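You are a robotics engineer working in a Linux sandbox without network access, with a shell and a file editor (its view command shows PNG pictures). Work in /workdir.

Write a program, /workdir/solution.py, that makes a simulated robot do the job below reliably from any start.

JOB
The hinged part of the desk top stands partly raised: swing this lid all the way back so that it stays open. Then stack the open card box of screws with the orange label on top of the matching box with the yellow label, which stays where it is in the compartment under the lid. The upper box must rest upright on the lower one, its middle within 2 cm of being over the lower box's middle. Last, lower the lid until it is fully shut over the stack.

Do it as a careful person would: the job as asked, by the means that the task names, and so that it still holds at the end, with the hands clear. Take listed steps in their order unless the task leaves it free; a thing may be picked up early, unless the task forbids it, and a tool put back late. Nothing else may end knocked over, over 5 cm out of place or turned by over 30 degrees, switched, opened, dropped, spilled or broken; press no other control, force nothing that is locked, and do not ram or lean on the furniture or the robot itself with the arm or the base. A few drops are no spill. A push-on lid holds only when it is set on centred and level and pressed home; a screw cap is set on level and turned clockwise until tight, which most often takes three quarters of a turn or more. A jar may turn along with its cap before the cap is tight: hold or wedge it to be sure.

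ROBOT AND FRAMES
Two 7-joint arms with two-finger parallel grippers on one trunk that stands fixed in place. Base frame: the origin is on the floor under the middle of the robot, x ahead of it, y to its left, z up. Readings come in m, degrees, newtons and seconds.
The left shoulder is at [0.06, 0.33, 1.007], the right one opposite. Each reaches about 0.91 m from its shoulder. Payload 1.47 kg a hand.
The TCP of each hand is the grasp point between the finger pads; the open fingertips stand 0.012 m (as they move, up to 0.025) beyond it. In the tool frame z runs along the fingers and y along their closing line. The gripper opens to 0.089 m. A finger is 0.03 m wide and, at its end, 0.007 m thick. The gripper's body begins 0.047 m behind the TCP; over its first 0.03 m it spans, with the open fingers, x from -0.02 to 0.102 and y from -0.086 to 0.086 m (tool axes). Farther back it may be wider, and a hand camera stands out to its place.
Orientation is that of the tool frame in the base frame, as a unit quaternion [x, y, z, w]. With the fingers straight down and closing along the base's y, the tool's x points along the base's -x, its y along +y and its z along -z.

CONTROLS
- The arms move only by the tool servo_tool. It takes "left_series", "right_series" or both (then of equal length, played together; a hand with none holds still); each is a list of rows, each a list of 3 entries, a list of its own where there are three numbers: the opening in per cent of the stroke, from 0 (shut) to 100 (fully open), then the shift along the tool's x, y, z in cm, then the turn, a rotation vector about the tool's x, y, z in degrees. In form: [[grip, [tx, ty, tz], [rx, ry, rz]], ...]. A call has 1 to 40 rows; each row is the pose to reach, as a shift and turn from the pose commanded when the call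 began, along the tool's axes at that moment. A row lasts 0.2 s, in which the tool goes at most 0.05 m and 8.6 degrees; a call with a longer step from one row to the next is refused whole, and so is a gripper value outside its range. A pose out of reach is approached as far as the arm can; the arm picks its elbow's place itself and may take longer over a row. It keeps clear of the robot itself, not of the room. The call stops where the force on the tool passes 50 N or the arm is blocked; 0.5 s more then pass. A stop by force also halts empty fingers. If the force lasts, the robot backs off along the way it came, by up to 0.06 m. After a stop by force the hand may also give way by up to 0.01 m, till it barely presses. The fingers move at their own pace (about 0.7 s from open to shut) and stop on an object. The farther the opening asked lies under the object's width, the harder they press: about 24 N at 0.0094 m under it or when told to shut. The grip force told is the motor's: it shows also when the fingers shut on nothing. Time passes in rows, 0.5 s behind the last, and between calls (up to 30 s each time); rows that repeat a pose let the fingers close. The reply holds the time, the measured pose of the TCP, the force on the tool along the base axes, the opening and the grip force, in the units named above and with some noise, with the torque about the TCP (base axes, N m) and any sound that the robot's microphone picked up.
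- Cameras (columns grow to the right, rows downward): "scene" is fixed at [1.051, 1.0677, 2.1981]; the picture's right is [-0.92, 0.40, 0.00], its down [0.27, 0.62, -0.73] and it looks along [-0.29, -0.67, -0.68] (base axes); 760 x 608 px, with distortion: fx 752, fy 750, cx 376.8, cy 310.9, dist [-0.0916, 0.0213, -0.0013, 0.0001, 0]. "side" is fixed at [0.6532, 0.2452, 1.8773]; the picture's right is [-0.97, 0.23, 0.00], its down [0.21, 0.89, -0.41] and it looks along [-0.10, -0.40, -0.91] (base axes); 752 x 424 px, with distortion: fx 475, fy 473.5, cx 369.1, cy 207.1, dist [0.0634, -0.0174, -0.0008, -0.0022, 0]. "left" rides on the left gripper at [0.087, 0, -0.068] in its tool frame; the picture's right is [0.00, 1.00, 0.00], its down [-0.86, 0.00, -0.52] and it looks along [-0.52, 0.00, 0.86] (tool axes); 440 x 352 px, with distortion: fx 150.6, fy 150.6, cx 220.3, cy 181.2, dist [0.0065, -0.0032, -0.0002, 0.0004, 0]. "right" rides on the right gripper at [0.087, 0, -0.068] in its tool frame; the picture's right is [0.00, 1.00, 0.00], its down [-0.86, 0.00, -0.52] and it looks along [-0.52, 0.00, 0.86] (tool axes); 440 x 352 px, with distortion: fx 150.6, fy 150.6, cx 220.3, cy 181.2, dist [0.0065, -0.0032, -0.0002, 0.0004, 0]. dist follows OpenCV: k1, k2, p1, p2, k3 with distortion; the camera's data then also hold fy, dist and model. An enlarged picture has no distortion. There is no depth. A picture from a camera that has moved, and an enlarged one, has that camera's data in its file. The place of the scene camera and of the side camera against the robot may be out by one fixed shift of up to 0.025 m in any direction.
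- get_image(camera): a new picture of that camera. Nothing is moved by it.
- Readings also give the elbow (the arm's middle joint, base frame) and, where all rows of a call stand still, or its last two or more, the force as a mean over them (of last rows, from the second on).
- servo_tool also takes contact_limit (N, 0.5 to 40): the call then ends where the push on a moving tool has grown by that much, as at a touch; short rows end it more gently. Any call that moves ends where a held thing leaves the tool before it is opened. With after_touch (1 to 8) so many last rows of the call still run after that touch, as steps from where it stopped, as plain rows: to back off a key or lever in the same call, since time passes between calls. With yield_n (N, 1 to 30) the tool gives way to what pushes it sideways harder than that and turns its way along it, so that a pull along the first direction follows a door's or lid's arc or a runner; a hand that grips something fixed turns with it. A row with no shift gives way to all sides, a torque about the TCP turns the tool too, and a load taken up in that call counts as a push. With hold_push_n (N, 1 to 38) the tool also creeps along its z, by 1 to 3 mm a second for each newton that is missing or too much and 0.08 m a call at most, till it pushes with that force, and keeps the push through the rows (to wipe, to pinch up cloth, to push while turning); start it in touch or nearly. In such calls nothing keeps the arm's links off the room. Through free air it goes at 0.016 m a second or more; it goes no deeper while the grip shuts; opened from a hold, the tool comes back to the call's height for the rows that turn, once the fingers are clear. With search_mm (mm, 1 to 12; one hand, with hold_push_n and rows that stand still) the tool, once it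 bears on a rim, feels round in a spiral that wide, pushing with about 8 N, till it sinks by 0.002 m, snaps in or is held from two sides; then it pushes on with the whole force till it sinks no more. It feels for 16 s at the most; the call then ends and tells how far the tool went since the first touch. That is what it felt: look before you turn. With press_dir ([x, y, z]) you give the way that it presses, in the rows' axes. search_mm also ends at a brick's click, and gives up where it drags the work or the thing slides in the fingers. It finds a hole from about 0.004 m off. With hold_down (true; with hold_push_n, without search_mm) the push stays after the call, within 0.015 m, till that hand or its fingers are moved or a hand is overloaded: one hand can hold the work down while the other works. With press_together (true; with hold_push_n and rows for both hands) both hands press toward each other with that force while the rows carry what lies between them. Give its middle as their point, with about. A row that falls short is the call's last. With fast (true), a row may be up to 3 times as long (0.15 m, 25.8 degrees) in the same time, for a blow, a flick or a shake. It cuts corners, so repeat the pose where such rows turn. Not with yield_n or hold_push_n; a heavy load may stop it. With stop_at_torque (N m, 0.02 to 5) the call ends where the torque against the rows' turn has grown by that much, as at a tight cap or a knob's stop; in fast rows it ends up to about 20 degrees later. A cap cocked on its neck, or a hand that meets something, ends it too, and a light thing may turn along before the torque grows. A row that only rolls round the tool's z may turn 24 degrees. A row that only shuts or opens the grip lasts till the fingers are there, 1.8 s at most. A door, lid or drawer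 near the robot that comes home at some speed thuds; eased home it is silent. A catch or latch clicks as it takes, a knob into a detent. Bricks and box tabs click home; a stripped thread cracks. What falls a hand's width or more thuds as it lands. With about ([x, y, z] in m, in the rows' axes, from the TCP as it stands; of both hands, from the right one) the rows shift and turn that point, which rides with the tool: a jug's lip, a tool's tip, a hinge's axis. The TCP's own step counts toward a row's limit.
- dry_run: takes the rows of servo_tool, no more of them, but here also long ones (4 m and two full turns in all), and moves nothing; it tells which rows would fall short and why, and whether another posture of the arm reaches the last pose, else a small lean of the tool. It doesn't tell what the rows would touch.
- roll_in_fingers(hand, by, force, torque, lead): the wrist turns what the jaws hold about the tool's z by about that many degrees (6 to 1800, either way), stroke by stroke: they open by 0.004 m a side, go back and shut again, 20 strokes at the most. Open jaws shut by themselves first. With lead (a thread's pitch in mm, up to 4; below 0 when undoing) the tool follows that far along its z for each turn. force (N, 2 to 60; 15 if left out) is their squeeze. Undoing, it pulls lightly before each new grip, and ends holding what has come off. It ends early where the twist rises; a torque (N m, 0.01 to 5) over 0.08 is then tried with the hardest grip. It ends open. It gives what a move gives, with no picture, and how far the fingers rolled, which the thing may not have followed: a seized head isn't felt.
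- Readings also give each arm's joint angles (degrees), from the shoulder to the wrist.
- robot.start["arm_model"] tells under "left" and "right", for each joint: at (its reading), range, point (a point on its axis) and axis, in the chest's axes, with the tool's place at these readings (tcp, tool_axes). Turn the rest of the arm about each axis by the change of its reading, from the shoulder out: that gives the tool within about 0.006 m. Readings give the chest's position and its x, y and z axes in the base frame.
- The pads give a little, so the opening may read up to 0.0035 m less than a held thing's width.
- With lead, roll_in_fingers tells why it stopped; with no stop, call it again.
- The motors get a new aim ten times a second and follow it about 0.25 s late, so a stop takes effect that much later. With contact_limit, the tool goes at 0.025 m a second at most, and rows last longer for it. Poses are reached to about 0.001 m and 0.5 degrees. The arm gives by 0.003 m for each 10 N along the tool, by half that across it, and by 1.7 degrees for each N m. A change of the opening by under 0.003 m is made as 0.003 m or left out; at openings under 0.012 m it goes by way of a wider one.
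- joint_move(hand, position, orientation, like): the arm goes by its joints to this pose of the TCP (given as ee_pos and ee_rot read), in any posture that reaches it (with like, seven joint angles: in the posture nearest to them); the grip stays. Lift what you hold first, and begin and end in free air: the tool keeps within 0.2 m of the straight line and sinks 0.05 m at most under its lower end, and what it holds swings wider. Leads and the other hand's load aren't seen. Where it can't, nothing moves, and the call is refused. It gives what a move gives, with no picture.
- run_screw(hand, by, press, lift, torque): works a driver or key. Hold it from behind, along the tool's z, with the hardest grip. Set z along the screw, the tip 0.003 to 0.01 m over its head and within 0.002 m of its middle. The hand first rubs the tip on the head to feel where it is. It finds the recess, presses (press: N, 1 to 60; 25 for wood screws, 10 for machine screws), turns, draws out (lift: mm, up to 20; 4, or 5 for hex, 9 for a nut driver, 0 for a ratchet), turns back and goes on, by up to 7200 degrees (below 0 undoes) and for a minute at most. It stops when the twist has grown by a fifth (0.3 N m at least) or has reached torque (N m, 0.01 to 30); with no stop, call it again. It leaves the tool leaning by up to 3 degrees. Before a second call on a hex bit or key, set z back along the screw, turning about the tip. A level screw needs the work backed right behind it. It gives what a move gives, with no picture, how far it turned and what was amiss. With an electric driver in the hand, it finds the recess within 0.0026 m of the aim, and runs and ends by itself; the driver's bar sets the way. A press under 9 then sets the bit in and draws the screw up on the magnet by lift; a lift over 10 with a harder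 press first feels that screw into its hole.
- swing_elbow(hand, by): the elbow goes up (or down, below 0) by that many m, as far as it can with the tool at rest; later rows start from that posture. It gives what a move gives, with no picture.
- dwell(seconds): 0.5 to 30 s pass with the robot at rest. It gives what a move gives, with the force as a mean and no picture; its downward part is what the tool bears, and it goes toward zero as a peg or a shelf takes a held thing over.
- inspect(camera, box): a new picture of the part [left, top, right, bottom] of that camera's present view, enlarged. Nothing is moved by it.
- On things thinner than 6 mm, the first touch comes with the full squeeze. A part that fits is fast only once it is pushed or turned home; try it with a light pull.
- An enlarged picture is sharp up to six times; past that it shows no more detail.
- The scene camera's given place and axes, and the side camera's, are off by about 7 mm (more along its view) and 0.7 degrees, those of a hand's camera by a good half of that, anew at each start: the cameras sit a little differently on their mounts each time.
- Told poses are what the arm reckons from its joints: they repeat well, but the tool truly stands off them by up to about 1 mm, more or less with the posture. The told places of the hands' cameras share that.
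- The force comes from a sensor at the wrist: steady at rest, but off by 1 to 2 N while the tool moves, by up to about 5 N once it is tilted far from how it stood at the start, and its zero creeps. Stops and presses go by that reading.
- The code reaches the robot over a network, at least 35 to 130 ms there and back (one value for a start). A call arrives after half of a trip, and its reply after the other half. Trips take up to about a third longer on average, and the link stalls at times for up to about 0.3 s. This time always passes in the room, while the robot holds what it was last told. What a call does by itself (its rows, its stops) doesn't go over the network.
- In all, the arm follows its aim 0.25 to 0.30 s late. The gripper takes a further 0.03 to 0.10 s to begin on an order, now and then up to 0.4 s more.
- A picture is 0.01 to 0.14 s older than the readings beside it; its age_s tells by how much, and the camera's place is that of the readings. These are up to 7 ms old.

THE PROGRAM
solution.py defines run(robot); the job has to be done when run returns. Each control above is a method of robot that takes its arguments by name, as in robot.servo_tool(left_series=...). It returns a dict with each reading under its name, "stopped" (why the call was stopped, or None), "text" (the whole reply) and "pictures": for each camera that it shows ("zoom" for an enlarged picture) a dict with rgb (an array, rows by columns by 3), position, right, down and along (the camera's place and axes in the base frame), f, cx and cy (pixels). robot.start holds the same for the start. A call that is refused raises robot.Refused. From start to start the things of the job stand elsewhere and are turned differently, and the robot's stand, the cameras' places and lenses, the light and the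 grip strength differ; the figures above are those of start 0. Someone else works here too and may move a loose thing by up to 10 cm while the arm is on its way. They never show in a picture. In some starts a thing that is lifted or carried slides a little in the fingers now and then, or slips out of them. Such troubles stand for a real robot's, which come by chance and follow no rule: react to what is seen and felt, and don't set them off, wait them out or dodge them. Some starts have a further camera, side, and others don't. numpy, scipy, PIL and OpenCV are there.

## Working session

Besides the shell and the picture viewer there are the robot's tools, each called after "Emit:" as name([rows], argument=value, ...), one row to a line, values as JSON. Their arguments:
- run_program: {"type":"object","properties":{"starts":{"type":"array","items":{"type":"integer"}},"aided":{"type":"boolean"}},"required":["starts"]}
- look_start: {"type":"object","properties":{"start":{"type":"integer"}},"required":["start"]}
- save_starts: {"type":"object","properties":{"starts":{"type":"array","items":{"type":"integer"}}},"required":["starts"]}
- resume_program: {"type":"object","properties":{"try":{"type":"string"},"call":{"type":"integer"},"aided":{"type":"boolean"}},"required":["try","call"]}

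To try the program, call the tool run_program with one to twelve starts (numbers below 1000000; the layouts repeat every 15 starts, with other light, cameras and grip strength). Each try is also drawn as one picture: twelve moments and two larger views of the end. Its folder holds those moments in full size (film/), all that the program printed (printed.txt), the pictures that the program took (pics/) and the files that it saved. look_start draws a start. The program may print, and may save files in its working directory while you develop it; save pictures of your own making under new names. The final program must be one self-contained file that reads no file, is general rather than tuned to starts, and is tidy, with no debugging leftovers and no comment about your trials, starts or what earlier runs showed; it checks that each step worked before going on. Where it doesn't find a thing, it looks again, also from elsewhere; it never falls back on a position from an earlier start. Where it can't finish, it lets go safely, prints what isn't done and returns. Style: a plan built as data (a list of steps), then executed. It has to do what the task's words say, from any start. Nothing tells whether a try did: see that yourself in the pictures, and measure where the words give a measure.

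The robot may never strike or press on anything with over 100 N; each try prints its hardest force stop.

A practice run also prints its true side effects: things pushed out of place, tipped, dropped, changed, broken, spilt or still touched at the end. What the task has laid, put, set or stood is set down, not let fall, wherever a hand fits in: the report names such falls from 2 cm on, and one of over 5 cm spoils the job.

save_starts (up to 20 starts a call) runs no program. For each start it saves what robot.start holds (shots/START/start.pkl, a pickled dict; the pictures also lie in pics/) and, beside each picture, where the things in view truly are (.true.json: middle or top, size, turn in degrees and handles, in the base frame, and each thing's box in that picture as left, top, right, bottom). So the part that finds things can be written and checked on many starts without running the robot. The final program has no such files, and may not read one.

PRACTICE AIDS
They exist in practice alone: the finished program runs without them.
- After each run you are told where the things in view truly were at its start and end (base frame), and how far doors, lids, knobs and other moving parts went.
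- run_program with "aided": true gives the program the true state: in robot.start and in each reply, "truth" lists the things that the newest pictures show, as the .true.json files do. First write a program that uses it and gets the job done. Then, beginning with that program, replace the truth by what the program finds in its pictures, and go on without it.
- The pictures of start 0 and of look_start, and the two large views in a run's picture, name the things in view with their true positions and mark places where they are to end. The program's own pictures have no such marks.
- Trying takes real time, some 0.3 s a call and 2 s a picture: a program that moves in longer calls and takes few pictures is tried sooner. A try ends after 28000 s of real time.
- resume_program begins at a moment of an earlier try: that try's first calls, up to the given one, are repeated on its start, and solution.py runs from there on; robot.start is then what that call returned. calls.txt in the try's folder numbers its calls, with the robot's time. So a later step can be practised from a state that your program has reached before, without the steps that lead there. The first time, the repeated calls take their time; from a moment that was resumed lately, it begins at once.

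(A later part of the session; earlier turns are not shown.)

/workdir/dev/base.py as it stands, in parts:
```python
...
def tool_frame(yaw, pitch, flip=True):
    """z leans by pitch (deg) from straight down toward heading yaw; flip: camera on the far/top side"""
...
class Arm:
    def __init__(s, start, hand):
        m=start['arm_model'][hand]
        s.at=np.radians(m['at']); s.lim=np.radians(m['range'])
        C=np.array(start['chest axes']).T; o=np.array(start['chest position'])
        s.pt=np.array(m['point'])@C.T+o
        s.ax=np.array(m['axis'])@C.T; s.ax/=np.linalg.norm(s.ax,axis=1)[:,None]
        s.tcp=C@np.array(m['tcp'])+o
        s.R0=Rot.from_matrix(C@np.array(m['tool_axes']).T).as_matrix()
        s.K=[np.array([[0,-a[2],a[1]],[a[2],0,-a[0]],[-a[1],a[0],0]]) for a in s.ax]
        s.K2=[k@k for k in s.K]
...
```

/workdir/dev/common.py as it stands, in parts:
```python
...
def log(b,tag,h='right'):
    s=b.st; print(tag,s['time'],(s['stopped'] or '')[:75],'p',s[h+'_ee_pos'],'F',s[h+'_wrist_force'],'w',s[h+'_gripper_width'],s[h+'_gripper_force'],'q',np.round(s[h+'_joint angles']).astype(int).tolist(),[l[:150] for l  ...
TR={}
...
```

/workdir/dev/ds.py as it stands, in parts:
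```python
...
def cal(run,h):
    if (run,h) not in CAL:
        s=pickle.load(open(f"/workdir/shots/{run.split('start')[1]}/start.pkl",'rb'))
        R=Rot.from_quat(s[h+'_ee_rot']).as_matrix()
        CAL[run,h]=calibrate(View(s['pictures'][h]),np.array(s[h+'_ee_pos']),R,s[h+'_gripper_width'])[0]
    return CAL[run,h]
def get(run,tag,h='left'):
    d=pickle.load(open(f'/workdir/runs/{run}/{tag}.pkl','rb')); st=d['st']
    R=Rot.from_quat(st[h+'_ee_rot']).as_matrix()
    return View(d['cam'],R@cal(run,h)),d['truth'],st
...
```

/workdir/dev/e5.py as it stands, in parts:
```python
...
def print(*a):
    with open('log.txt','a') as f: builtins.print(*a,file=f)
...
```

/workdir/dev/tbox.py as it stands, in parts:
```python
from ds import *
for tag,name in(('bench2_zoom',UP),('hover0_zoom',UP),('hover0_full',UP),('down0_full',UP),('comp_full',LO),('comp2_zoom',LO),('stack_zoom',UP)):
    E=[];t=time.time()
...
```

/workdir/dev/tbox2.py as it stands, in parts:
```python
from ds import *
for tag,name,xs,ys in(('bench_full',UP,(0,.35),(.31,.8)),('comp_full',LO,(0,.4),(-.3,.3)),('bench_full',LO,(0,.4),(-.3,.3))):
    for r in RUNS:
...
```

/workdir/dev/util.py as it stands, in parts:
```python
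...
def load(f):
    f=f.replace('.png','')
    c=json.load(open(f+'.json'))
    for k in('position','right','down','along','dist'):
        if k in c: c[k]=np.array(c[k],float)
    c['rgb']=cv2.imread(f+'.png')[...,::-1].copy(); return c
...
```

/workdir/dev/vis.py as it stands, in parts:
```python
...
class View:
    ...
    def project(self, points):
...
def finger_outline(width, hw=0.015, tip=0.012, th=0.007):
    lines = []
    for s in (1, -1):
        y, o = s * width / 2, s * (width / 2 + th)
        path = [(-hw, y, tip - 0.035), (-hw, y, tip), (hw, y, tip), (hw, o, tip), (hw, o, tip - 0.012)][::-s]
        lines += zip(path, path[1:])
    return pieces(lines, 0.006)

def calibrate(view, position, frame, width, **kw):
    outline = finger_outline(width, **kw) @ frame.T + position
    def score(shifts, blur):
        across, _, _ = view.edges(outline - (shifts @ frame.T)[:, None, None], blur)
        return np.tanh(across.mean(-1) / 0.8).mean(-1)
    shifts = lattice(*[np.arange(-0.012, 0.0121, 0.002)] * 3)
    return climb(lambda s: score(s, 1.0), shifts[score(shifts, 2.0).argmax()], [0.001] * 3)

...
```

```bash
cd /workdir/dev; python - <<'E'
from ds import *
M=[]
for i in range(35):
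    s=pickle.load(open(f'/workdir/shots/{i}/start.pkl','rb'))
    for h in('left','right'):
        c=s['pictures'][h]; R=Rot.from_quat(s[h+'_ee_rot']).as_matrix()
        M.append([*1000*R.T@(np.array(c['position'])-s[h+'_ee_pos']),*R.T@c['along'],c['f'],c['cx'],c['cy']])
print(np.mean(M,0),np.std(M,0)); print(c['position'],c['along'],c['right'],s['right_ee_pos'],s['right_ee_rot'])
ims=[]
for r,tag in(('004_start8','bench'),('007_start2','shut_left'),('007_start4','hover0'),('007_start4','bench')):
    d=pickle.load(open(f'/workdir/runs/{r}/{tag}_full.pkl','rb')); st=d['st']; c=d['cam']; p=np.array(st['left_ee_pos']); R=Rot.from_quat(st['left_ee_rot']).as_matrix()
    v=View(c); sh,val=calibrate(v,p,R,st['left_gripper_width']); print(r,tag,sh,val,st['left_gripper_width'],1000*R.T@(np.array(c['position'])-p))
    im=cv2.resize(v.rgb[170:290,100:340,::-1],None,fx=4,fy=4,interpolation=cv2.INTER_CUBIC)
    for s_,col in((sh,(0,0,255)),(cal(r,'left'),(255,255,0))):
        for a,b in (v.project((finger_outline(st['left_gripper_width'])-s_)@R.T+p)-[100,170]+.5)*4-.5: cv2.line(im,tuple(np.round(a).astype(int)),tuple(np.round(b).astype(int)),col,1)
    ims.append(im)
cv2.imwrite('/tmp/a.png',np.vstack([np.hstack(ims[:2]),np.hstack(ims[2:])]))
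E
```

```text
[ 86.429  -0.004 -67.67   -0.517  -0.      0.856 150.6   220.3   181.2  ] [0.751 0.751 0.245 0.001 0.001 0.001 0.    0.    0.   ]
[ 0.157 -0.209  1.389] [ 0.517  0.    -0.856] [-0.001  1.    -0.   ] [0.2421, -0.2096, 1.3222] [0.0, 1.0, 0.0, 0.0]
004_start8 bench [ 0.01   0.011 -0.01 ] 0.4720886553307758 0.0889 [ 86.418  -1.261 -67.659]
007_start2 shut_left [ 0.012  0.005 -0.012] 0.44688393731639986 0.0888 [ 86.989  -0.538 -67.518]
007_start4 hover0 [-0.003  0.005  0.002] 0.7183287862550286 0.0887 [ 87.024  -4.27  -67.234]
007_start4 bench [-0.003  0.002  0.003] 0.8006332635101642 0.0887 [ 87.018  -1.229 -67.835]
```

View /tmp/a.png

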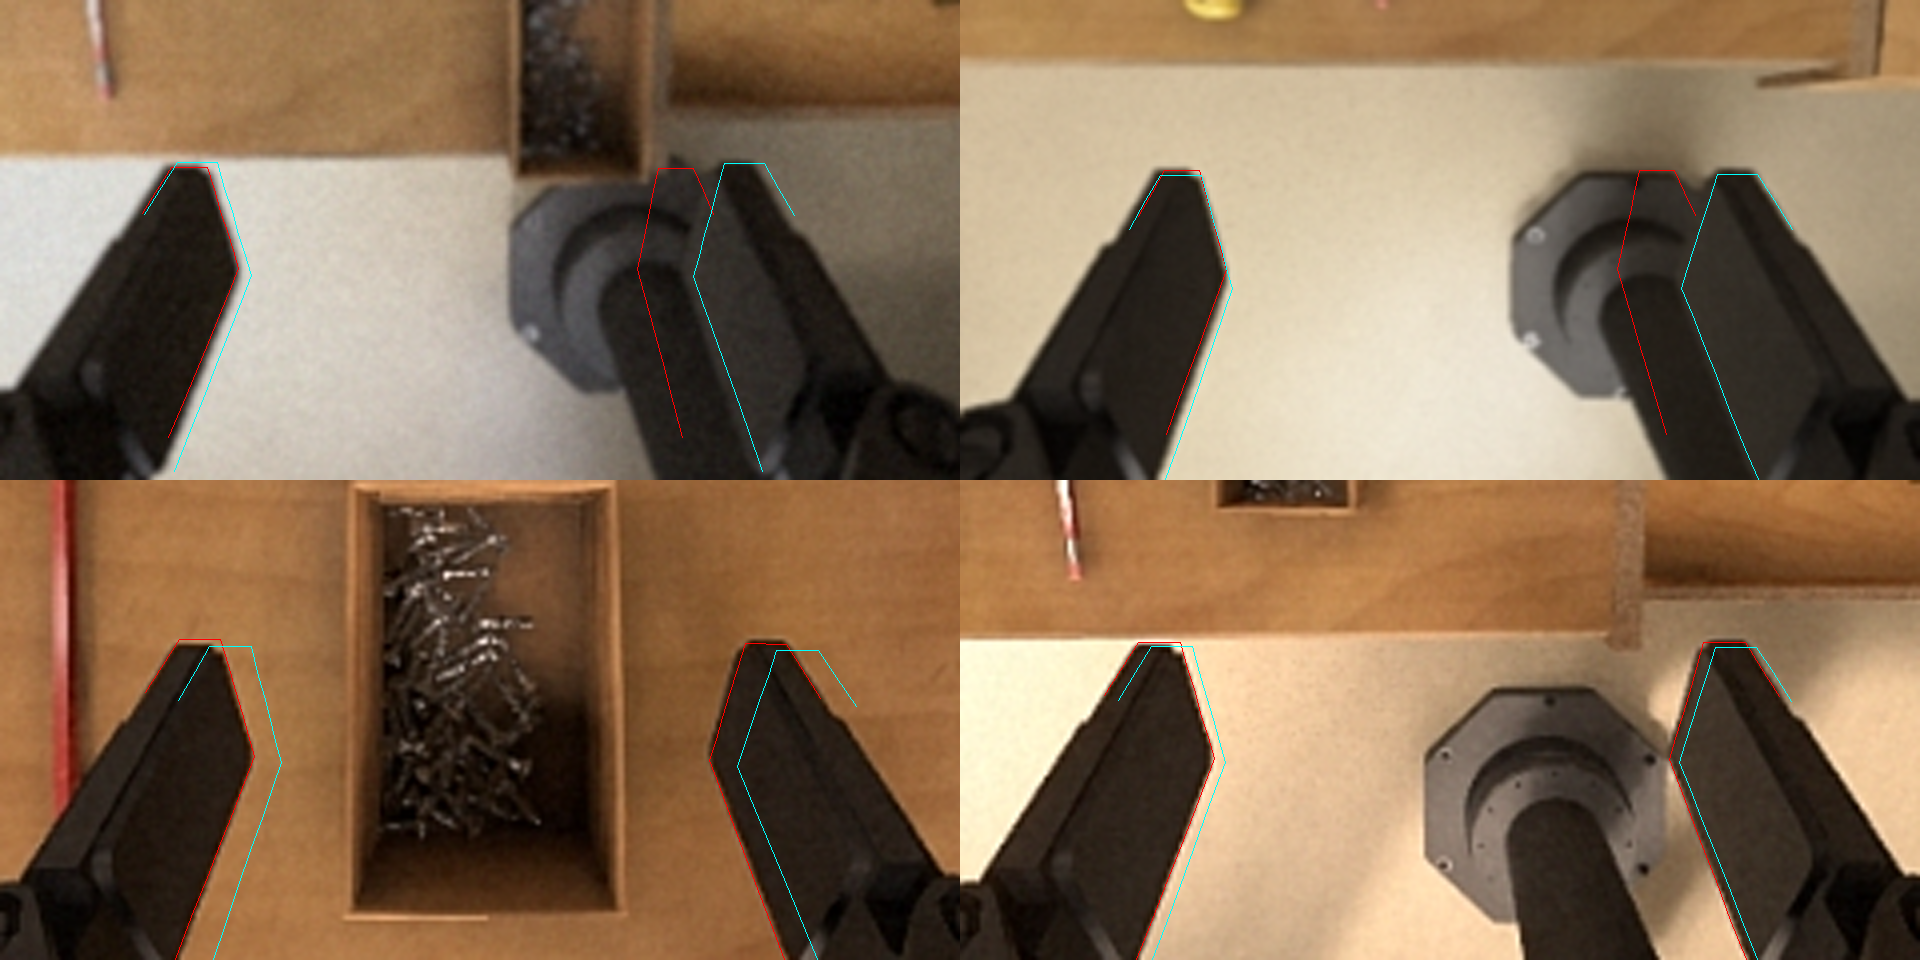

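```bash
cd /workdir/dev; python - <<'E'
from ds import *
for tag in('bench_full','bench2_full','bench2_zoom','hover0_full','hover0_zoom','down0_full'):
    d=pickle.load(open(f'/workdir/runs/007_start4/{tag}.pkl','rb')); st=d['st']; c=d['cam']
    print(tag,st['time'],st['left_ee_pos'],st['left_ee_rot'],c['position'],c.get('age_s'),repr(st['text'][:300]))
print(c.keys())
E
grep -E "^(survey|hover|down)" ../runs/007_start4/log.txt; head -30 ../runs/007_start4/calls.txt | cut -c1-200
```

```text
bench_full 34.6 [0.6026, 0.1908, 0.9998] [0.977, 0.001, 0.215, -0.001] [0.653 0.192 1.098] 0.044 'taken'
bench2_full 34.6 [0.6026, 0.1908, 0.9998] [0.977, 0.001, 0.215, -0.001] [0.653 0.192 1.098] 0.054 'taken'
bench2_zoom 34.6 [0.6026, 0.1908, 0.9998] [0.977, 0.001, 0.215, -0.001] [0.653 0.192 1.098] 0.044 '2.90 times; it has an f, cx and cy of its own'
hover0_full 40.0 [0.6816, 0.2675, 0.8486] [0.954, -0.002, 0.301, 0.001] [0.714 0.272 0.954] 0.022 'taken'
hover0_zoom 40.0 [0.6816, 0.2675, 0.8486] [0.954, -0.002, 0.301, 0.001] [0.714 0.272 0.954] 0.023 '2.04 times; it has an f, cx and cy of its own'
down0_full 44.3 [0.6814, 0.2713, 0.784] [0.954, 0.0, 0.301, -0.001] [0.714 0.272 0.889] 0.037 'taken'
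dict_keys(['position', 'right', 'down', 'along', 'f', 'cx', 'cy', 'fy', 'dist', 'model', 'age_s', 'rgb'])
survey 34.6  p [0.6026, 0.1908, 0.9998] F [-0.6, 0.0, 0.1] w 0.0887 0.0 q [-16, 1, 32, 119, -12, 37, 25] []
survey2 37.0  p [0.6127, -0.0501, 0.8997] F [-0.9, 0.2, -0.4] w 0.0887 0.0 q [6, 32, 34, 99, -38, 33, 36] []
hover 40.0  p [0.6816, 0.2675, 0.8486] F [-0.7, -0.5, 0.3] w 0.0887 0.1 q [-7, 26, 8, 117, -54, 4, 52] []
down 44.3  p [0.6814, 0.2713, 0.784] F [-0.7, -0.2, -0.4] w 0.0887 0.0 q [10, 35, -13, 114, -64, -7, 68] []
1 3.2 s joint_move
2 5.4 s servo_tool
3 5.5 s get_image
4 7.7 s servo_tool
5 7.8 s get_image
6 11.0 s servo_tool
7 13.2 s servo_tool
8 15.6 s servo_tool
9 18.4 s servo_tool
10 25.9 s servo_tool
11 28.7 s servo_tool
12 28.8 s get_image
13 28.9 s get_image
14 31.3 s servo_tool
15 31.4 s get_image
16 34.6 s servo_tool
17 34.7 s get_image
18 34.8 s get_image
19 34.9 s inspect
20 37.0 s servo_tool
21 37.1 s get_image
22 37.2 s get_image
23 37.3 s inspect
24 40.0 s servo_tool
25 40.2 s get_image
26 40.3 s inspect
27 44.3 s servo_tool
28 44.4 s get_image
29 46.0 s servo_tool
30 46.1 s get_image
```

```bash
cd /workdir/dev; cat > main.py <<'E'
"""Swing the desk's lid open, stack the box from the bench on the box inside, shut the lid.

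Lengths are metres, angles degrees, poses 4x4 matrices. Once the desk is found, everything is
in the desk frame: origin on the floor under the middle of the compartment's front edge, x
toward the hinge, y to the left, z up. A box's frame is at the middle of its bottom, x along it.
"""
import itertools
from collections import Counter, namedtuple

import cv2
import numpy as np
from numpy.linalg import inv, norm
from scipy.spatial.transform import Rotation

# The desk. The lid's profile is given as (distance from the hinge, height over it) when shut.
HINGE = np.array([0.5, 0.0, 0.731])
HEEL, KNEE, TIP, INNER_TIP, INNER_KNEE, INNER_HEEL = PROFILE = np.array(
    [(0, 0.018), (0.515, 0.018), (0.551, -0.136), (0.537, -0.139), (0.504, 0.003), (0, 0.003)])
LID_HALF_WIDTH = 0.3
LID_OPEN = 80
BENCH_TOP, FLOOR_TOP = 0.75, 0.60
CARCASS_EDGES = [
    [(-0.007, -0.3, 0.635), (-0.007, 0.3, 0.635)],
    [(-0.002, 0.33, 0.749), (-0.002, 0.93, 0.749)],
    *[[(-0.015, y, 0.749), (0.24, y, 0.749)] for y in (-0.32, 0.3)],
    *[[(-0.017, y, 0.749), (-0.017, y, 0.45)] for y in (-0.319, 0.307)],
]
OBSTACLES = np.array([
    [(-0.02, 0.3, 0.0), (0.75, 0.32, 0.752)],       # left wall
    [(-0.02, -0.32, 0.0), (0.75, -0.3, 0.752)],     # right wall
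    [(-0.015, -0.31, 0.58), (0.006, 0.31, 0.645)],  # front wall
    [(0.21, 0.272, 0.6), (0.5, 0.31, 0.72)],        # foot of the stay
    [(0.32, 0.272, 0.6), (0.5, 0.31, 0.8)],         # top of the stay
    [(0.44, -0.31, 0.5), (0.75, 0.31, 1.0)],        # back wall and open lid
    [(-0.1, -0.4, 0.85), (0.14, -0.15, 1.1)],       # the watching right hand
])

# The boxes.
BOX_HEIGHT = 0.045
RIM = np.array([0.0548, 0.0348])
STACK_TOP = FLOOR_TOP + BOX_HEIGHT
CARRY_HEIGHT = BENCH_TOP + 0.04
STACK_TOLERANCE = 0.012

# The robot.
OPEN, LOOSE, HOLD = 0.0888, 0.082, 0.0665
SHUT_FINGERTIPS = np.array([(x, y, 0.024) for x in (-0.015, 0.015) for y in (-0.006, 0.006)])
TOOL_LENGTH, WRIST_OFFSET, WRIST_REACH = 0.247, 0.076, 0.649
NATURAL_POSTURE = [0, -20, 0, 90, 0, 90, 0]
LID_POSTURE = [30, -35, 5, 130, -40, 65, -110]
TRIES = 4


class Trouble(Exception):
    """A step did not have the effect that it should have."""


def require(condition, complaint):
    if not condition:
        raise Trouble(complaint)


# ---------------------------------------------------------------- geometry

def unit(vector):
    return np.asarray(vector, float) / norm(vector)


def pose(position, rotation=np.eye(3)):
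    frame = np.eye(4)
    frame[:3, :3], frame[:3, 3] = rotation, position
    return frame


def shifted(frame, x=0.0, y=0.0, z=0.0):
    return pose((x, y, z)) @ frame


def nudges(rows):
    """One pose for each row of a shift and a rotation vector."""
    rows = np.array(rows, float)
    frames = np.tile(np.eye(4), (len(rows), 1, 1))
    frames[:, :3, :3] = Rotation.from_rotvec(np.radians(rows[:, 3:])).as_matrix()
    frames[:, :3, 3] = rows[:, :3]
    return frames


def upright(x, y, z, heading=0.0):
    return nudges([(x, y, z, 0, 0, heading)])[0]


def heading_of(frame):
    return np.degrees(np.arctan2(frame[1, 0], frame[0, 0]))


def tilt_of(frame):
    return np.degrees(np.arccos(min(frame[2, 2], 1.0)))


def turn_between(a, b):
    """The angle between the long sides of two boxes."""
    return abs((heading_of(a) - heading_of(b) + 90) % 180 - 90)


def gap(a, b, axes=3):
    return norm(a[:axes, 3] - b[:axes, 3])


def hand_pose(position, heading, pitch, camera_ahead=True):
    """Fingers leaning by pitch from straight down toward the heading."""
    turn = Rotation.from_euler("ZYZ", [heading, 180 - pitch, 180 if camera_ahead else 0], degrees=True)
    return pose(position, turn.as_matrix())


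def carried(frames, points):
    """Points given in a frame (or in each of several), expressed in the frame's parent."""
    moved = np.reshape(points, (-1, 3)) @ np.swapaxes(frames[..., :3, :3], -1, -2) + frames[..., None, :3, 3]
    return moved.reshape(frames.shape[:-2] + np.shape(points))


def lattice(*axes):
    return np.stack(np.meshgrid(*axes, indexing="ij"), -1).reshape(-1, len(axes)).astype(float)


def spread(half, step):
    count = round(half / step)
    return np.arange(-count, count + 1) * step


def pieces(lines, length):
    """The lines cut into segments of about this length."""
    segments = []
    for a, b in np.array(lines, float):
        cuts = np.linspace(a, b, max(1, round(norm(b - a) / length)) + 1)
        segments += zip(cuts, cuts[1:])
    return np.array(segments)


def climb(score, start, steps):
    """Pattern search for the row of parameters that scores best."""
    best = np.array(start, float)
    moves = lattice(*[(0, -step, step) if step else (0,) for step in steps])
    for _ in range(3):
        for _ in range(8):
            values = score(best + moves)
            best = best + moves[values.argmax()]
            if values.argmax() == 0:
                break
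        moves /= 2
    return best, values.max()


def lid_point(angle, spot, y=0.0):
    c, s = np.cos(np.radians(angle)), np.sin(np.radians(angle))
    return HINGE + (spot[1] * s - spot[0] * c, y, spot[1] * c + spot[0] * s)


# ---------------------------------------------------------------- seeing

class View:
    """A hand camera's picture, with the camera's place in the working frame."""

    def __init__(self, picture, from_base, tool, mount_error):
        self.tool = tool
        self.origin = carried(from_base, picture["position"]) + tool[:3, :3] @ mount_error
        self.axes = np.array([picture[key] for key in ("right", "down", "along")]) @ from_base[:3, :3].T
        self.focal = np.array([picture["f"], picture.get("fy", picture["f"])])
        self.centre = np.array([picture["cx"], picture["cy"]])
        self.dist = picture.get("dist")
        self.tone = np.log(picture["rgb"].astype(np.float32) + 16)
        self.size = np.array(self.tone.shape[1::-1])
        gripper_row = self.project(carried(tool, (0.022, 0, -0.047)))[1]
        self.clear_size = np.minimum(self.size - 1, (np.inf, gripper_row))
        self.blurred = {}

    def project(self, points):
        local = (np.asarray(points) - self.origin) @ self.axes.T
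        depth = np.maximum(local[..., 2], 1e-3)
        x, y = np.clip(local[..., 0] / depth, -2, 2), np.clip(local[..., 1] / depth, -2, 2)
        if self.dist is not None:
            k1, k2, p1, p2, k3 = self.dist
            r = x * x + y * y
            gain = 1 + r * (k1 + r * (k2 + r * k3))
            x, y = (x * gain + 2 * p1 * x * y + p2 * (r + 2 * x * x),
                    y * gain + 2 * p2 * x * y + p1 * (r + 2 * y * y))
        return np.stack([x, y], -1) * self.focal + self.centre

    def pixels_per_metre(self, point):
        return self.focal[0] / max((point - self.origin) @ self.axes[2], 0.03)

    def shows(self, pixels):
        return ((pixels > 0) & (pixels < self.clear_size)).all(-1)

    def layers(self, blur):
        """Brightness, and the colours' slopes across columns and rows, after blurring."""
        if blur not in self.blurred:
            smooth = cv2.GaussianBlur(self.tone, (0, 0), blur)
            slopes = [cv2.Sobel(smooth, -1, 1 - k, k, scale=blur / 3) for k in (0, 1)]
            self.blurred[blur] = smooth[..., :2].mean(-1), slopes
        return self.blurred[blur]

    @staticmethod
    def sample(image, pixels):
        values = cv2.remap(image, pixels.reshape(len(pixels), -1, 2).astype(np.float32), None, cv2.INTER_LINEAR)
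        return values.reshape(pixels.shape[:-1] + image.shape[2:])

    def edges(self, segments, blur):
        """Colour steps across and along each segment, and its visible length in pixels."""
        pixels = self.project(segments)
        start, line = pixels[..., 0, :], pixels[..., 1, :] - pixels[..., 0, :]
        length = norm(line, axis=-1) + 1e-6
        u, v = line[..., :1] / length[..., None], line[..., 1:] / length[..., None]
        du, dv = (sum(self.sample(slope, start + line * t) for t in (1 / 6, 1 / 2, 5 / 6)) / 3
                  for slope in self.layers(blur)[1])
        return dv * u - du * v, du * u + dv * v, length * self.shows(pixels).all(-1)

    def warmth(self, points):
        """High on wood and card, near zero on steel."""
        tone = self.sample(self.tone, self.project(points))
        return tone[..., 0] - tone[..., 2]


def camera_error(views):
    """How far a hand camera is off its told place (tool axes), from where its open fingers show."""
    lines = []
    for side in (1, -1):
        inner, outer = side * OPEN / 2, side * (OPEN / 2 + 0.007)
        path = [(0.015, outer, 0), (0.015, outer, 0.012), (0.015, inner, 0.012),
                (-0.015, inner, 0.012), (-0.015, inner, -0.023)][::side]
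        lines += zip(path, path[1:])
    outline = pieces(lines, 0.006)

    def score(errors, blur=1.0):
        steps = [view.edges(carried(view.tool, outline - errors[:, None, None]), blur)[0] for view in views]
        fingers = np.tanh(np.mean(steps, -1) / 0.8).mean(0).reshape(len(errors), 2, -1).mean(-1)
        return (fingers.min(1) + fingers.mean(1)) / 2

    errors = lattice(*[spread(0.012, 0.002)] * 3)
    error, match = climb(score, errors[score(errors, 2.0).argmax()], [0.001] * 3)
    require(match > 0.3, "the fingers do not stand out in the hand camera")
    return error


def desk_outline(angle, eye):
    """The edges of desk and lid that the lid, at this angle, does not hide from the eye."""
    corners = np.array([lid_point(angle, corner) for corner in PROFILE])
    half = np.array([0, LID_HALF_WIDTH, 0])
    lines = [(corner - half, corner + half) for corner in corners[1:4]]
    lines += [(a + side, b + side) for a, b in zip(corners, corners[1:]) for side in (half, -half)]
    outline = np.vstack([pieces(CARCASS_EDGES, 0.05), pieces(lines, 0.04)])

    def cross(a, b):
        return a[..., 0] * b[..., 2] - a[..., 2] * b[..., 0] + 1e-12

    sight, start, face = (outline.mean(1) - eye)[:, None], corners[:-1] - eye, np.diff(corners, axis=0)
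    far, across = cross(start, face) / cross(sight, face), cross(start, sight) / cross(sight, face)
    beside = np.abs(eye[1] + far * sight[..., 1]) > LID_HALF_WIDTH
    return outline[~((0 < far) & (far < 0.995) & (0 < across) & (across < 1) & ~beside).any(1)]


def desk_score(views, rows, blur):
    """How well the desk's edges show at each row of (x, y, heading, lid angle)."""
    frames = nudges(np.insert(rows[:, :3], [2, 2, 2], 0, axis=1))
    from_work = inv(frames[len(frames) // 2])
    total = np.zeros(len(rows))
    for view, angle in itertools.product(views, np.unique(rows[:, 3])):
        chosen = rows[:, 3] == angle
        outline = desk_outline(angle, carried(from_work, view.origin))
        across, along, length = view.edges(carried(frames[chosen], outline), blur)
        crisp = np.tanh((norm(across, axis=-1) - norm(along, axis=-1)) / 0.3)
        total[chosen] += ((crisp - 0.15) * np.sqrt(np.minimum(length, 40) / 15)).sum(-1)
    return total / len(views)


def fit_desk(views, start):
    rough, _ = climb(lambda rows: desk_score(views, rows, 2.0), start, (0.012, 0.012, 2, 2))
    return climb(lambda rows: desk_score(views, rows, 1.0), rough, (0.004, 0.004, 1, 1))


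def search_desk(views):
    guesses = []
    for x, y, heading in lattice(np.arange(0.37, 0.8, 0.14), np.arange(-0.45, 0.25, 0.18), spread(6, 6)):
        rows = lattice(x + spread(0.06, 0.02), y + spread(0.08, 0.02), [heading], range(18, 62, 4))
        values = desk_score(views, rows, 3.0)
        guesses += [(values[k], *rows[k]) for k in np.argsort(-values)[:2]]
    fits = [fit_desk(views, guess[1:]) for guess in sorted(guesses, reverse=True)[:6]]
    return max(fits, key=lambda fit: fit[1])


def lid_angle(view):
    rows = lattice([0], [0], [0], np.arange(-2, 85, 0.5))
    values = desk_score([view], rows, 1.5)
    require(values.max() > 8, "the lid does not show clearly")
    return float(np.clip(rows[values.argmax(), 3], 0, LID_OPEN))


def rim_probes(width):
    """Points just inside, on and just outside a box's rim: (side, place, 3, xyz)."""
    probes = np.full((4, 10, 3, 3), BOX_HEIGHT)
    for side, (axis, sign) in zip(probes, itertools.product((0, 1), (1, -1))):
        side[..., axis] = sign * (RIM[axis] + np.array([-width, 0, width]))
        side[..., 1 - axis] = np.linspace(-0.85, 0.85, 10)[:, None] * RIM[1 - axis]
    return probes


def rim_score(view, boxes, width=0.0022):
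    """For each box pose and each side, how much the rim shows as a thin light line."""
    scale = view.pixels_per_metre(carried(boxes[0], (0, 0, BOX_HEIGHT)))
    pixels = view.project(carried(boxes, rim_probes(max(width, 1.3 / scale))))
    light = view.layers(max(0.5, round(width * scale / 1.5) / 2))[0]
    inner, on, outer = np.moveaxis(view.sample(light, pixels), -1, 0)
    ridge = on - (inner + outer) / 2 + np.minimum(on - np.maximum(inner, outer), 0) / 2
    return (np.tanh(ridge / 0.15) * view.shows(pixels).all(-1)).mean(-1)


def fit_box(view, guess, ranges):
    """The box pose within these ranges of shift and turn from the guess, and its sides' scores."""
    steps = np.array([0.003] * 3 + [4] * 3) * (np.array(ranges) > 0)
    rows = lattice(*[spread(half, step) if step else [0] for half, step in zip(ranges, steps)])

    def score(rows, width=0.0022):
        return rim_score(view, guess @ nudges(rows), width).mean(-1)

    rough = np.concatenate([score(part, 0.005) for part in np.array_split(rows, len(rows) // 2000 + 1)])
    row, _ = max((climb(score, start, steps / 2) for start in rows[np.argsort(-rough)[:8]]), key=lambda fit: fit[1])
    boxes = guess @ nudges([row])
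    return boxes[0], rim_score(view, boxes)[0]


def is_screw_box(view, box, sides):
    """A light rim all round, card walls, and steel inside."""
    card = np.median(view.warmth(carried(box, rim_probes(0.002)[:, :, 0])))
    opening = lattice(*[np.linspace(-half, half, 30) for half in RIM - 0.003], [BOX_HEIGHT])
    steel = (view.warmth(carried(box, opening)) < card / 2).mean()
    return sides.mean() > 0.5 and sides.min() > 0.2 and card > 0.25 and 0.02 < steel < 0.6


def likely_boxes(view, area, level):
    """Rim-like rectangles round grey patches in the area, the likeliest first."""
    xs, ys = (np.arange(low, high, 0.002) for low, high in area)
    grid = lattice(xs, ys, [level + BOX_HEIGHT]).reshape(len(xs), len(ys), 3)
    warmth, shown = view.warmth(grid), view.shows(view.project(grid))
    grey = np.clip(2.2 - 3 * warmth / max(np.percentile(warmth, 70), 0.3), 0, 1)
    patch = (cv2.GaussianBlur(grey, (0, 0), 6) - cv2.GaussianBlur(grey, (0, 0), 20)) * shown
    peaks = (patch == cv2.dilate(patch, np.ones((21, 21)))) & (patch > 0.12)
    fits = [fit_box(view, upright(x, y, level), (0.033, 0.033, 0, 0, 0, 88)) for x, y, _ in grid[peaks]]
    return [box for box, sides in sorted(fits, key=lambda fit: -fit[1].mean() - fit[1].min())]


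# ---------------------------------------------------------------- moving

class Hand:
    """One arm with its gripper and camera. Poses are in the working frame."""

    def __init__(self, robot, name):
        self.robot, self.name = robot, name
        self.readings = robot.start
        self.frame = np.eye(4)
        self.mount_error = np.zeros(3)
        self.opening = OPEN
        chest = pose(robot.start["chest position"], np.transpose(robot.start["chest axes"]))
        self.shoulder = carried(chest, robot.start["arm_model"][name]["point"][1])

    def read(self, key):
        return np.array(self.readings[f"{self.name}_{key}"])

    @property
    def pose(self):
        return inv(self.frame) @ pose(self.read("ee_pos"), Rotation.from_quat(self.read("ee_rot")).as_matrix())

    @property
    def force(self):
        return self.read("wrist_force") @ self.frame[:3, :3]

    def view(self, picture):
        return View(picture, inv(self.frame), self.pose, self.mount_error)

    def look(self):
        return self.view(self.robot.get_image(camera=self.name)["pictures"][self.name])

    def zoom(self, view, box, radius=0.085):
        """An enlarged picture of the box's surroundings in the present view."""
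        middle = carried(box, (0, 0, BOX_HEIGHT))
        half = view.size / 2 * np.clip(2 * radius * view.pixels_per_metre(middle) / view.size[1], 1 / 6, 1)
        centre = np.clip(view.project(middle), half, view.size - half)
        window = [int(edge) for edge in (*(centre - half), *(centre + half))]
        return self.view(self.robot.inspect(camera=self.name, box=window)["pictures"]["zoom"])

    def settle(self):
        self.readings = self.robot.dwell(seconds=0.5)

    def play(self, targets, step=0.04, **options):
        """Go through the poses, by at most step a row. True if the way was cut short."""
        path = [self.pose]
        for target in targets:
            start = path[-1]
            turn = Rotation.from_matrix(start[:3, :3].T @ target[:3, :3]).as_rotvec()
            count = max(1, int(np.ceil(max(gap(start, target) / step, np.degrees(norm(turn)) / min(7, 250 * step)))))
            path += [pose(start[:3, 3] + t * (target - start)[:3, 3],
                          start[:3, :3] @ Rotation.from_rotvec(t * turn).as_matrix())
                     for t in np.linspace(0, 1, count + 1)[1:]]
        for first in range(1, len(path), 40):
            rows = [[min(100.0, 100 * self.opening / OPEN), (100 * row[:3, 3]).tolist(),
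                     np.degrees(Rotation.from_matrix(row[:3, :3]).as_rotvec()).tolist()]
                    for row in inv(self.pose) @ path[first:first + 40]]
            self.readings = self.robot.servo_tool(**{f"{self.name}_series": rows}, **options)
            if self.readings["stopped"]:
                return True
        return False

    def move(self, target, step=0.04, tolerance=0.008):
        """Go straight through free air, and make sure of arriving."""
        stopped = self.play([target, target], step)
        if gap(self.pose, target) > 0.002:
            self.settle()
            require(not stopped or "block" in self.readings["text"] or norm(self.force) < 10, "the hand met something")
            self.play([target, target], min(step, 0.015), contact_limit=15)
        require(gap(self.pose, target) < tolerance, f"the {self.name} hand did not get where it should")

    def touch(self, target, limit, step=0.005):
        """Go slowly until the hand meets something. True if it did."""
        return self.play([target], step, contact_limit=limit)

    def swing(self, target, posture):
        """Go by the joints, through wide free air, into a posture like the given one."""
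        goal = self.frame @ target
        self.readings = self.robot.joint_move(
            hand=self.name, position=goal[:3, 3].tolist(),
            orientation=Rotation.from_matrix(goal[:3, :3]).as_quat().tolist(), like=posture)
        self.move(target)

    def set_opening(self, opening):
        self.opening = opening
        self.play([self.pose] * 4)

    def holds_box(self):
        return self.opening == HOLD and HOLD + 0.002 < self.read("gripper_width") < LOOSE - 0.004


# ---------------------------------------------------------------- choosing grasps

def block(*spans, step=0.012):
    return lattice(*[np.linspace(a, b, 1 + int(np.ceil((b - a) / step))) for a, b in spans])


def gripper_points():
    """Points that outline the gripper at its loose opening, with its camera (tool frame)."""
    pad = LOOSE / 2
    finger = np.vstack([block((-0.016, 0.016), (pad, pad + 0.008), (-0.027, 0.014)),
                        block((-0.008, 0.008), (pad + 0.016, pad + 0.016), (-0.027, 0.003)),
                        block((-0.013, 0.013), (pad + 0.035, pad + 0.035), (-0.055, -0.027)),
                        block((-0.007, 0.007), (0.084, 0.084), (-0.075, -0.055))])
    body = [block((-x, x), (-0.06, 0.06), (z, z), step=0.03) for x, z in ((0.02, -0.047), (0.028, -0.08), (0.038, -0.14))]
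    plug = block((-0.054, -0.054), (-0.021, 0.021), (-0.122, -0.081), step=0.021)
    camera = block((0.072, 0.108), (-0.02, 0.02), (-0.098, -0.06), step=0.02)
    return np.vstack([finger, finger * (1, -1, 1), *body, plug, camera])


GRIPPER = gripper_points()
BOX_WALLS = block((-0.056, 0.056), (-0.036, 0.036), (0.01, BOX_HEIGHT), step=0.04)


def clearance(points, solids):
    """Each point's distance from the nearest of the solids, negative inside."""
    outside = np.abs(points[:, None] - solids.mean(1)) - (solids[:, 1] - solids[:, 0]) / 2
    return (norm(np.maximum(outside, 0), axis=2) + np.minimum(outside.max(2), 0)).min(1)


def rate_hand(tool, shoulder, other_box=None):
    """High where the pose is well in reach and leaves room round gripper and wrist."""
    axis = tool[:3, 2]
    flange = tool[:3, 3] - TOOL_LENGTH * axis
    inward = unit(np.cross(axis, np.cross(shoulder - flange, axis)))
    wrist, aside = flange + WRIST_OFFSET * inward, 0.07 * np.cross(axis, inward)
    reach = WRIST_REACH - norm(shoulder - wrist)
    points = carried(tool, GRIPPER)
    room = clearance(points, OBSTACLES).min()
    if other_box is not None:
        solid = np.array([[(*-RIM, 0), (*RIM, BOX_HEIGHT)]])
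        room = min(room, clearance(carried(inv(other_box), points), solid).min())
    joints = np.array([flange + 0.1 * axis, flange + 0.05 * axis, flange, wrist + aside, wrist - aside])
    wrist_room = clearance(joints, OBSTACLES).min() - 0.045
    return 2 * min(room / 0.02, 1) + 2 * min(wrist_room / 0.025, 1) + 1.5 * min(reach / 0.025, 1) + min(reach, 0) * 300


def grasp_pose(tilt, back):
    """The tool in the box's frame: jaws on the long sides, fingertips a little over the bottom."""
    height = 0.01 + 0.018 * np.cos(np.radians(tilt)) + 0.015 * np.sin(np.radians(tilt))
    return hand_pose((-back, 0, height), 0, tilt)


def choose_seat(lower, grasp, shoulder, failed):
    """The best pose for the upper box. Turned against the lower one, it rests on all four walls."""
    def rate(seat):
        room = clearance(carried(seat, BOX_WALLS), OBSTACLES).min()
        tried = sum(gap(seat, bad) < 0.01 and turn_between(seat, bad) < 20 for bad in failed)
        return (rate_hand(seat @ grasp, shoulder) + min(room / 0.02, 1) + min(turn_between(seat, lower) / 30, 1)
                - abs(heading_of(seat) + 20) / 300 - 2 * tried)

    seats = [upright(*lower[:2, 3], STACK_TOP, heading) for heading in range(-100, 100, 5)]
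    return max(((rate(seat), seat) for seat in seats), key=lambda option: option[0])


def choose_grasp(upper, lower, shoulder, failed_grasps, failed_seats):
    """The grasp that suits both picking and placing, with the end of the box that faces ahead."""
    ends = [box for box in (upper, upper @ upright(0, 0, 0, 180)) if abs(heading_of(box)) < 110]
    options = []
    for tilt, back in itertools.product(range(10, 50, 5), (0, 0.015, 0.03)):
        grasp = grasp_pose(tilt, back)
        value = choose_seat(lower, grasp, shoulder, failed_seats)[0] - 15 * back - abs(tilt - 15) / 100
        for box in ends:
            tried = sum(gap(box @ grasp, bad, 2) < 0.01 for bad in failed_grasps)
            options.append((value + rate_hand(box @ grasp, shoulder, lower) - abs(heading_of(box)) / 300 - 2 * tried, box, grasp))
    return max(options, key=lambda option: option[0])[1:]


# ---------------------------------------------------------------- the job

Lookout = namedtuple("Lookout", "pose area level")
BENCH, INSIDE = ((-0.02, 0.4), (0.31, 0.85)), ((0.0, 0.45), (-0.3, 0.3))
OVER_BENCH = [hand_pose((0.05, 0.44, 0.98), 0, 25), hand_pose((0.1, 0.55, 0.93), 10, 30)]
OVER_INSIDE = [hand_pose((0.06, 0.18, 0.9), -25, 25), hand_pose((0.06, 0.08, 0.88), -45, 45)]
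WATCH_POSE = hand_pose((0.08, -0.19, 0.89), 50, 50)
LEFT_REST = hand_pose((0, 0.6, 1.05), 0, 25)


class Job:
    """The steps of the job. Each checks its own effect and raises Trouble if that is missing."""

    def __init__(self, robot):
        self.left, self.right = Hand(robot, "left"), Hand(robot, "right")
        self.lid_y = self.angle = None
        self.lower = self.upper = self.watched = self.grasp = self.seat = None
        self.failed_grasps, self.failed_seats = [], []
        self.desk_looks = itertools.cycle([(0, 0), (-0.1, 0.06), (0.08, 0.1)])

    @property
    def shoulder(self):
        return carried(inv(self.left.frame), self.left.shoulder)

    # The desk and its lid

    def find_desk(self):
        y, z = next(self.desk_looks)
        hands = {self.left: [self.left.look()], self.right: [self.right.look()]}
        self.left.swing(hand_pose((0.42, 0.36 - y, 1.22 + z), 0, 20), NATURAL_POSTURE)
        self.right.move(hand_pose((0.33, -0.18 + y, 1.19 + z), -18, 45, False))
        for hand, views in hands.items():
            views.append(hand.look())
            error = camera_error(views)
            hand.mount_error = hand.mount_error + error
            for view in views:
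                view.origin += view.tool[:3, :3] @ error
        views = hands[self.left] + hands[self.right]
        found, match = search_desk(views)
        require(match > 15, "the desk does not show clearly")
        desk = upright(found[0], found[1], 0, found[2])
        in_front_of_shoulder = np.interp(found[0], (0.45, 0.6), (-0.18, -0.3))
        self.lid_y = float(np.clip(carried(inv(desk), (found[0], in_front_of_shoulder, 0))[1], -0.2, 0.2))
        self.right.move(desk @ self.lid_lookout())
        found, _ = fit_desk(views + [self.right.look()] * 2, found)
        self.left.frame = self.right.frame = upright(found[0], found[1], 0, found[2])
        self.angle = found[3]

    def lid_lookout(self):
        return hand_pose((-0.12, self.lid_y, 1.17), -18, 45, False)

    def leave_lid(self):
        """Back the right hand off along its fingers, and see how the lid stands."""
        self.right.play([self.right.pose @ pose((0, 0, -0.07))], 0.015)
        self.right.move(self.lid_lookout(), 0.03, tolerance=0.05)
        self.angle = lid_angle(self.right.look())

    def open_lid(self):
        """Slide the shut fingers under the front strip and lift it along its arc to the stop."""
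        def under(angle):
            return hand_pose(lid_point(angle, INNER_TIP, self.lid_y) + (0.01, 0, -0.016), -18, 90, False)

        hand, start = self.right, self.angle
        hand.opening = 0.0
        hand.move(shifted(under(start), x=-0.07, z=-0.02))
        require(not hand.touch(shifted(under(start), z=-0.02), 8), "the fingers did not get under the lid")
        swing = [under(angle) for angle in np.arange(start - 1, LID_OPEN - 4, 1.5)]
        require(not hand.play(swing), "the lid stuck on its way")
        hand.play([under(angle) for angle in np.arange(max(start - 1, LID_OPEN - 4), LID_OPEN + 4.5, 0.25)], contact_limit=18)
        hand.play([shifted(hand.pose, x=-0.012, z=-0.015), shifted(hand.pose, x=-0.08, z=-0.03)])
        hand.move(hand_pose((-0.05, self.lid_y, 1.1), -18, 60, False))
        self.angle = lid_angle(hand.look())
        require(self.angle > LID_OPEN - 2.5, f"the lid stands at {self.angle:.0f} degrees")

    def on_strip(self, angle, height, heading, pitch, clear=0.0):
        """The shut fingertips on the outside of the front strip, this far from its lower edge."""
        up = unit(KNEE - TIP)
        out = np.array([up[1], -up[0]])
        spot = lid_point(angle, TIP + height * up + clear * out, self.lid_y)
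        tips = carried(hand_pose((0, 0, 0), heading, pitch, False), SHUT_FINGERTIPS)
        leading = tips[np.argmin(tips @ (lid_point(angle, out) - HINGE))]
        return hand_pose(spot - leading, heading, pitch, False)

    def guide_lid(self, finger, angles, speeds):
        """Press the fingertips toward the hinge and lead the lid down through these angles."""
        hand = self.right
        hand.move(shifted(finger(angles[0], 0.018), x=-0.06), 0.03)
        require(not hand.touch(finger(angles[0], 0.018), 8), "the hand met the lid too early")
        unloaded = hand.force
        hand.touch(finger(angles[0], 0), 6)
        for start, end, speed in zip(angles, angles[1:], speeds):
            offset = (hand.pose - finger(start, 0))[:3, 3]
            inward = unit((HINGE - carried(finger((start + end) / 2, 0), (0, 0, 0.024))) * (1, 0, 1))
            arc = np.linspace(start, end, int((start - end) / speed) + 2)[1:]
            stopped = hand.play([shifted(finger(angle, 0), *offset) for angle in arc],
                                hold_push_n=float(np.clip(8 - unloaded @ inward, 2, 16)),
                                press_dir=(inward @ hand.pose[:3, :3]).tolist())
            require(not stopped and gap(hand.pose, finger(end, 0)) < 0.02, "the lid did not follow the fingers")

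    def draw_lid_forward(self):
        def finger(angle, clear):
            return self.on_strip(angle, 0.036, -18, np.interp(angle, (35, LID_OPEN), (55, 84)), clear)

        if self.angle < 42:
            return
        self.right.move(shifted(finger(self.angle, 0.018), x=-0.2), 0.04)
        angles = np.linspace(self.angle, 35, int((self.angle - 35) / 12) + 2)
        self.guide_lid(finger, angles, itertools.repeat(1.2))
        self.right.play([finger(35, 0.03)], 0.015)
        self.right.move(self.lid_lookout())
        self.angle = lid_angle(self.right.look())
        require(self.angle < 42, f"the lid stands at {self.angle:.0f} degrees")

    def ease_lid_shut(self):
        def finger(angle, clear):
            return self.on_strip(angle, 0.125, -25, np.interp(angle, (0, 35), (50, 35)), clear)

        def on_top(height):
            tool = hand_pose(lid_point(0, (0.475, KNEE[1] + height), self.lid_y), -25, 25, False)
            return tool @ pose((-0.015, 0, -0.024))

        require(self.angle < 42, "the lid is still wide open")
        hand = self.right
        stages = [(end, speed) for end, speed in ((23, 1.2), (12, 1.0), (3, 0.6), (-1.5, 0.25)) if end < self.angle - 1]
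        self.guide_lid(finger, [self.angle] + [end for end, _ in stages], [speed for _, speed in stages])
        hand.play([finger(0, 0.03), finger(8, 0.03)], 0.02)
        hand.move(on_top(0.05), 0.02)
        felt = hand.touch(on_top(0.012), 8) or hand.touch(on_top(-0.012), 8, 0.0015)
        proud = hand.pose[2, 3] - on_top(0)[2, 3]
        hand.play([shifted(hand.pose, z=0.05), shifted(hand.pose, x=-0.1, z=0.3)], 0.03)
        require(felt and proud < 0.006, "the lid does not feel shut")
        self.angle = lid_angle(hand.look())
        require(self.angle < 2.5, f"the lid stands at {self.angle:.0f} degrees")

    # The boxes

    def boxes_seen(self, hand, area, level):
        view = hand.look()
        for guess in likely_boxes(view, area, level)[:3]:
            close = hand.zoom(view, guess)
            box, sides = fit_box(close, guess, (0.03, 0.03, 0, 0, 0, 88))
            if is_screw_box(close, box, sides):
                yield box

    def box_near(self, hand, guess, reach=0.012):
        """The box if it stands about there, else None."""
        close = hand.zoom(hand.look(), guess, 0.075 + reach)
        box, sides = fit_box(close, guess, (reach, reach, 0, 0, 0, 12))
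        return box if sides.mean() > 0.4 and np.sort(sides)[1] > 0.2 else None

    def search(self, lookouts):
        for lookout in lookouts:
            self.left.move(lookout.pose, tolerance=0.1)
            yield from self.boxes_seen(self.left, lookout.area, lookout.level)

    def take_watch(self):
        self.right.swing(WATCH_POSE, NATURAL_POSTURE)

    def find_lower_box(self):
        if self.lower is not None and self.upper[2, 3] > FLOOR_TOP + 0.02 and gap(self.lower, self.upper, 2) < 0.04:
            return
        boxes = self.search(Lookout(at, INSIDE, FLOOR_TOP) for at in OVER_INSIDE)
        first = next(boxes, None)
        require(first is not None, "no box of screws shows in the compartment")
        self.lower = first
        self.watched = self.box_near(self.right, self.lower)

    def find_upper_box(self):
        lookouts = [Lookout(at, BENCH, BENCH_TOP) for at in OVER_BENCH]
        lookouts += [Lookout(at, INSIDE, level) for at in OVER_INSIDE for level in (STACK_TOP, FLOOR_TOP)]
        self.upper = next((box for box in self.search(lookouts) if gap(box, self.lower) > 0.04), None)
        require(self.upper is not None, "the box to be stacked does not show upright anywhere")

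    def held_box(self):
        """Where the box is now, as it may have slid in the fingers."""
        hand = self.left
        require(hand.holds_box(), "the box is not in the fingers")
        box, sides = fit_box(hand.look(), hand.pose @ inv(self.grasp), (0.027, 0.003, 0.018, 0, 20, 0))
        if sides.mean() > 0.25:
            self.grasp = inv(box) @ hand.pose
        return hand.pose @ inv(self.grasp)

    def pick_up(self):
        hand = self.left
        self.upper, self.grasp = choose_grasp(self.upper, self.lower, self.shoulder, self.failed_grasps, self.failed_seats)
        hover = shifted(self.upper @ self.grasp, z=0.065)
        hand.move(shifted(hover, z=max(0.0, CARRY_HEIGHT + 0.08 - hover[2, 3])))
        hand.move(hover, 0.02)
        box = self.box_near(hand, self.upper)
        require(box is not None, "the box is no longer where it stood")
        self.upper = box
        hand.move(shifted(box @ self.grasp, z=0.055), 0.02)
        if hand.touch(box @ self.grasp, 6):
            self.failed_grasps.append(box @ self.grasp)
            raise Trouble("the fingers met something on their way down")
        hand.set_opening(HOLD)
        self.held_box()
        hand.move(shifted(hand.pose, z=0.02), 0.008)
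        self.held_box()

    def carry(self):
        hand = self.left
        hand.move(shifted(hand.pose, z=CARRY_HEIGHT - (hand.pose @ inv(self.grasp))[2, 3]), 0.015)
        for _ in range(3):
            _, self.seat = choose_seat(self.lower, self.grasp, self.shoulder, self.failed_seats)
            hand.move(shifted(self.seat, z=CARRY_HEIGHT - STACK_TOP) @ self.grasp, 0.02)
            self.held_box()
            if not self.lower_box_moved():
                return
        raise Trouble("the lower box does not stay in one place")

    def lower_box_moved(self):
        if self.watched is None:
            return False
        box = self.box_near(self.right, self.watched)
        if box is None:
            box = next(self.boxes_seen(self.right, INSIDE, FLOOR_TOP), None)
        require(box is not None, "the lower box no longer shows")
        if gap(box, self.watched) < 0.004 and turn_between(box, self.watched) < 5:
            return False
        self.lower, self.watched = shifted(box, *(self.lower - self.watched)[:3, 3]), box
        return True

    def lower_onto(self, seat):
        """Bring the held box down until it is borne. Returns where it then is."""
        hand = self.left
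        hand.move(shifted(seat, z=0.03) @ self.grasp, 0.015)
        self.held_box()
        felt = hand.touch(shifted(seat, z=0.015) @ self.grasp, 3) or hand.touch(shifted(seat, z=-0.012) @ self.grasp, 3, 0.002)
        box = self.held_box()
        require(felt, "nothing bears the box")
        return box

    def let_go(self):
        self.left.set_opening(LOOSE)
        self.left.move(shifted(self.left.pose, z=0.15), 0.02, tolerance=0.05)
        self.left.opening = OPEN

    def set_on_stack(self):
        box = self.lower_onto(self.seat)
        if abs(box[2, 3] - STACK_TOP) > 0.008 or gap(box, self.seat, 2) > STACK_TOLERANCE:
            self.failed_seats.append(self.seat)
            raise Trouble("the box did not come down on the lower one")
        self.let_go()
        self.upper = self.seat

    def check_stack(self):
        box = self.box_near(self.left, self.seat, 0.03)
        require(box is not None, "no level box shows on top of the lower one")
        self.upper = box
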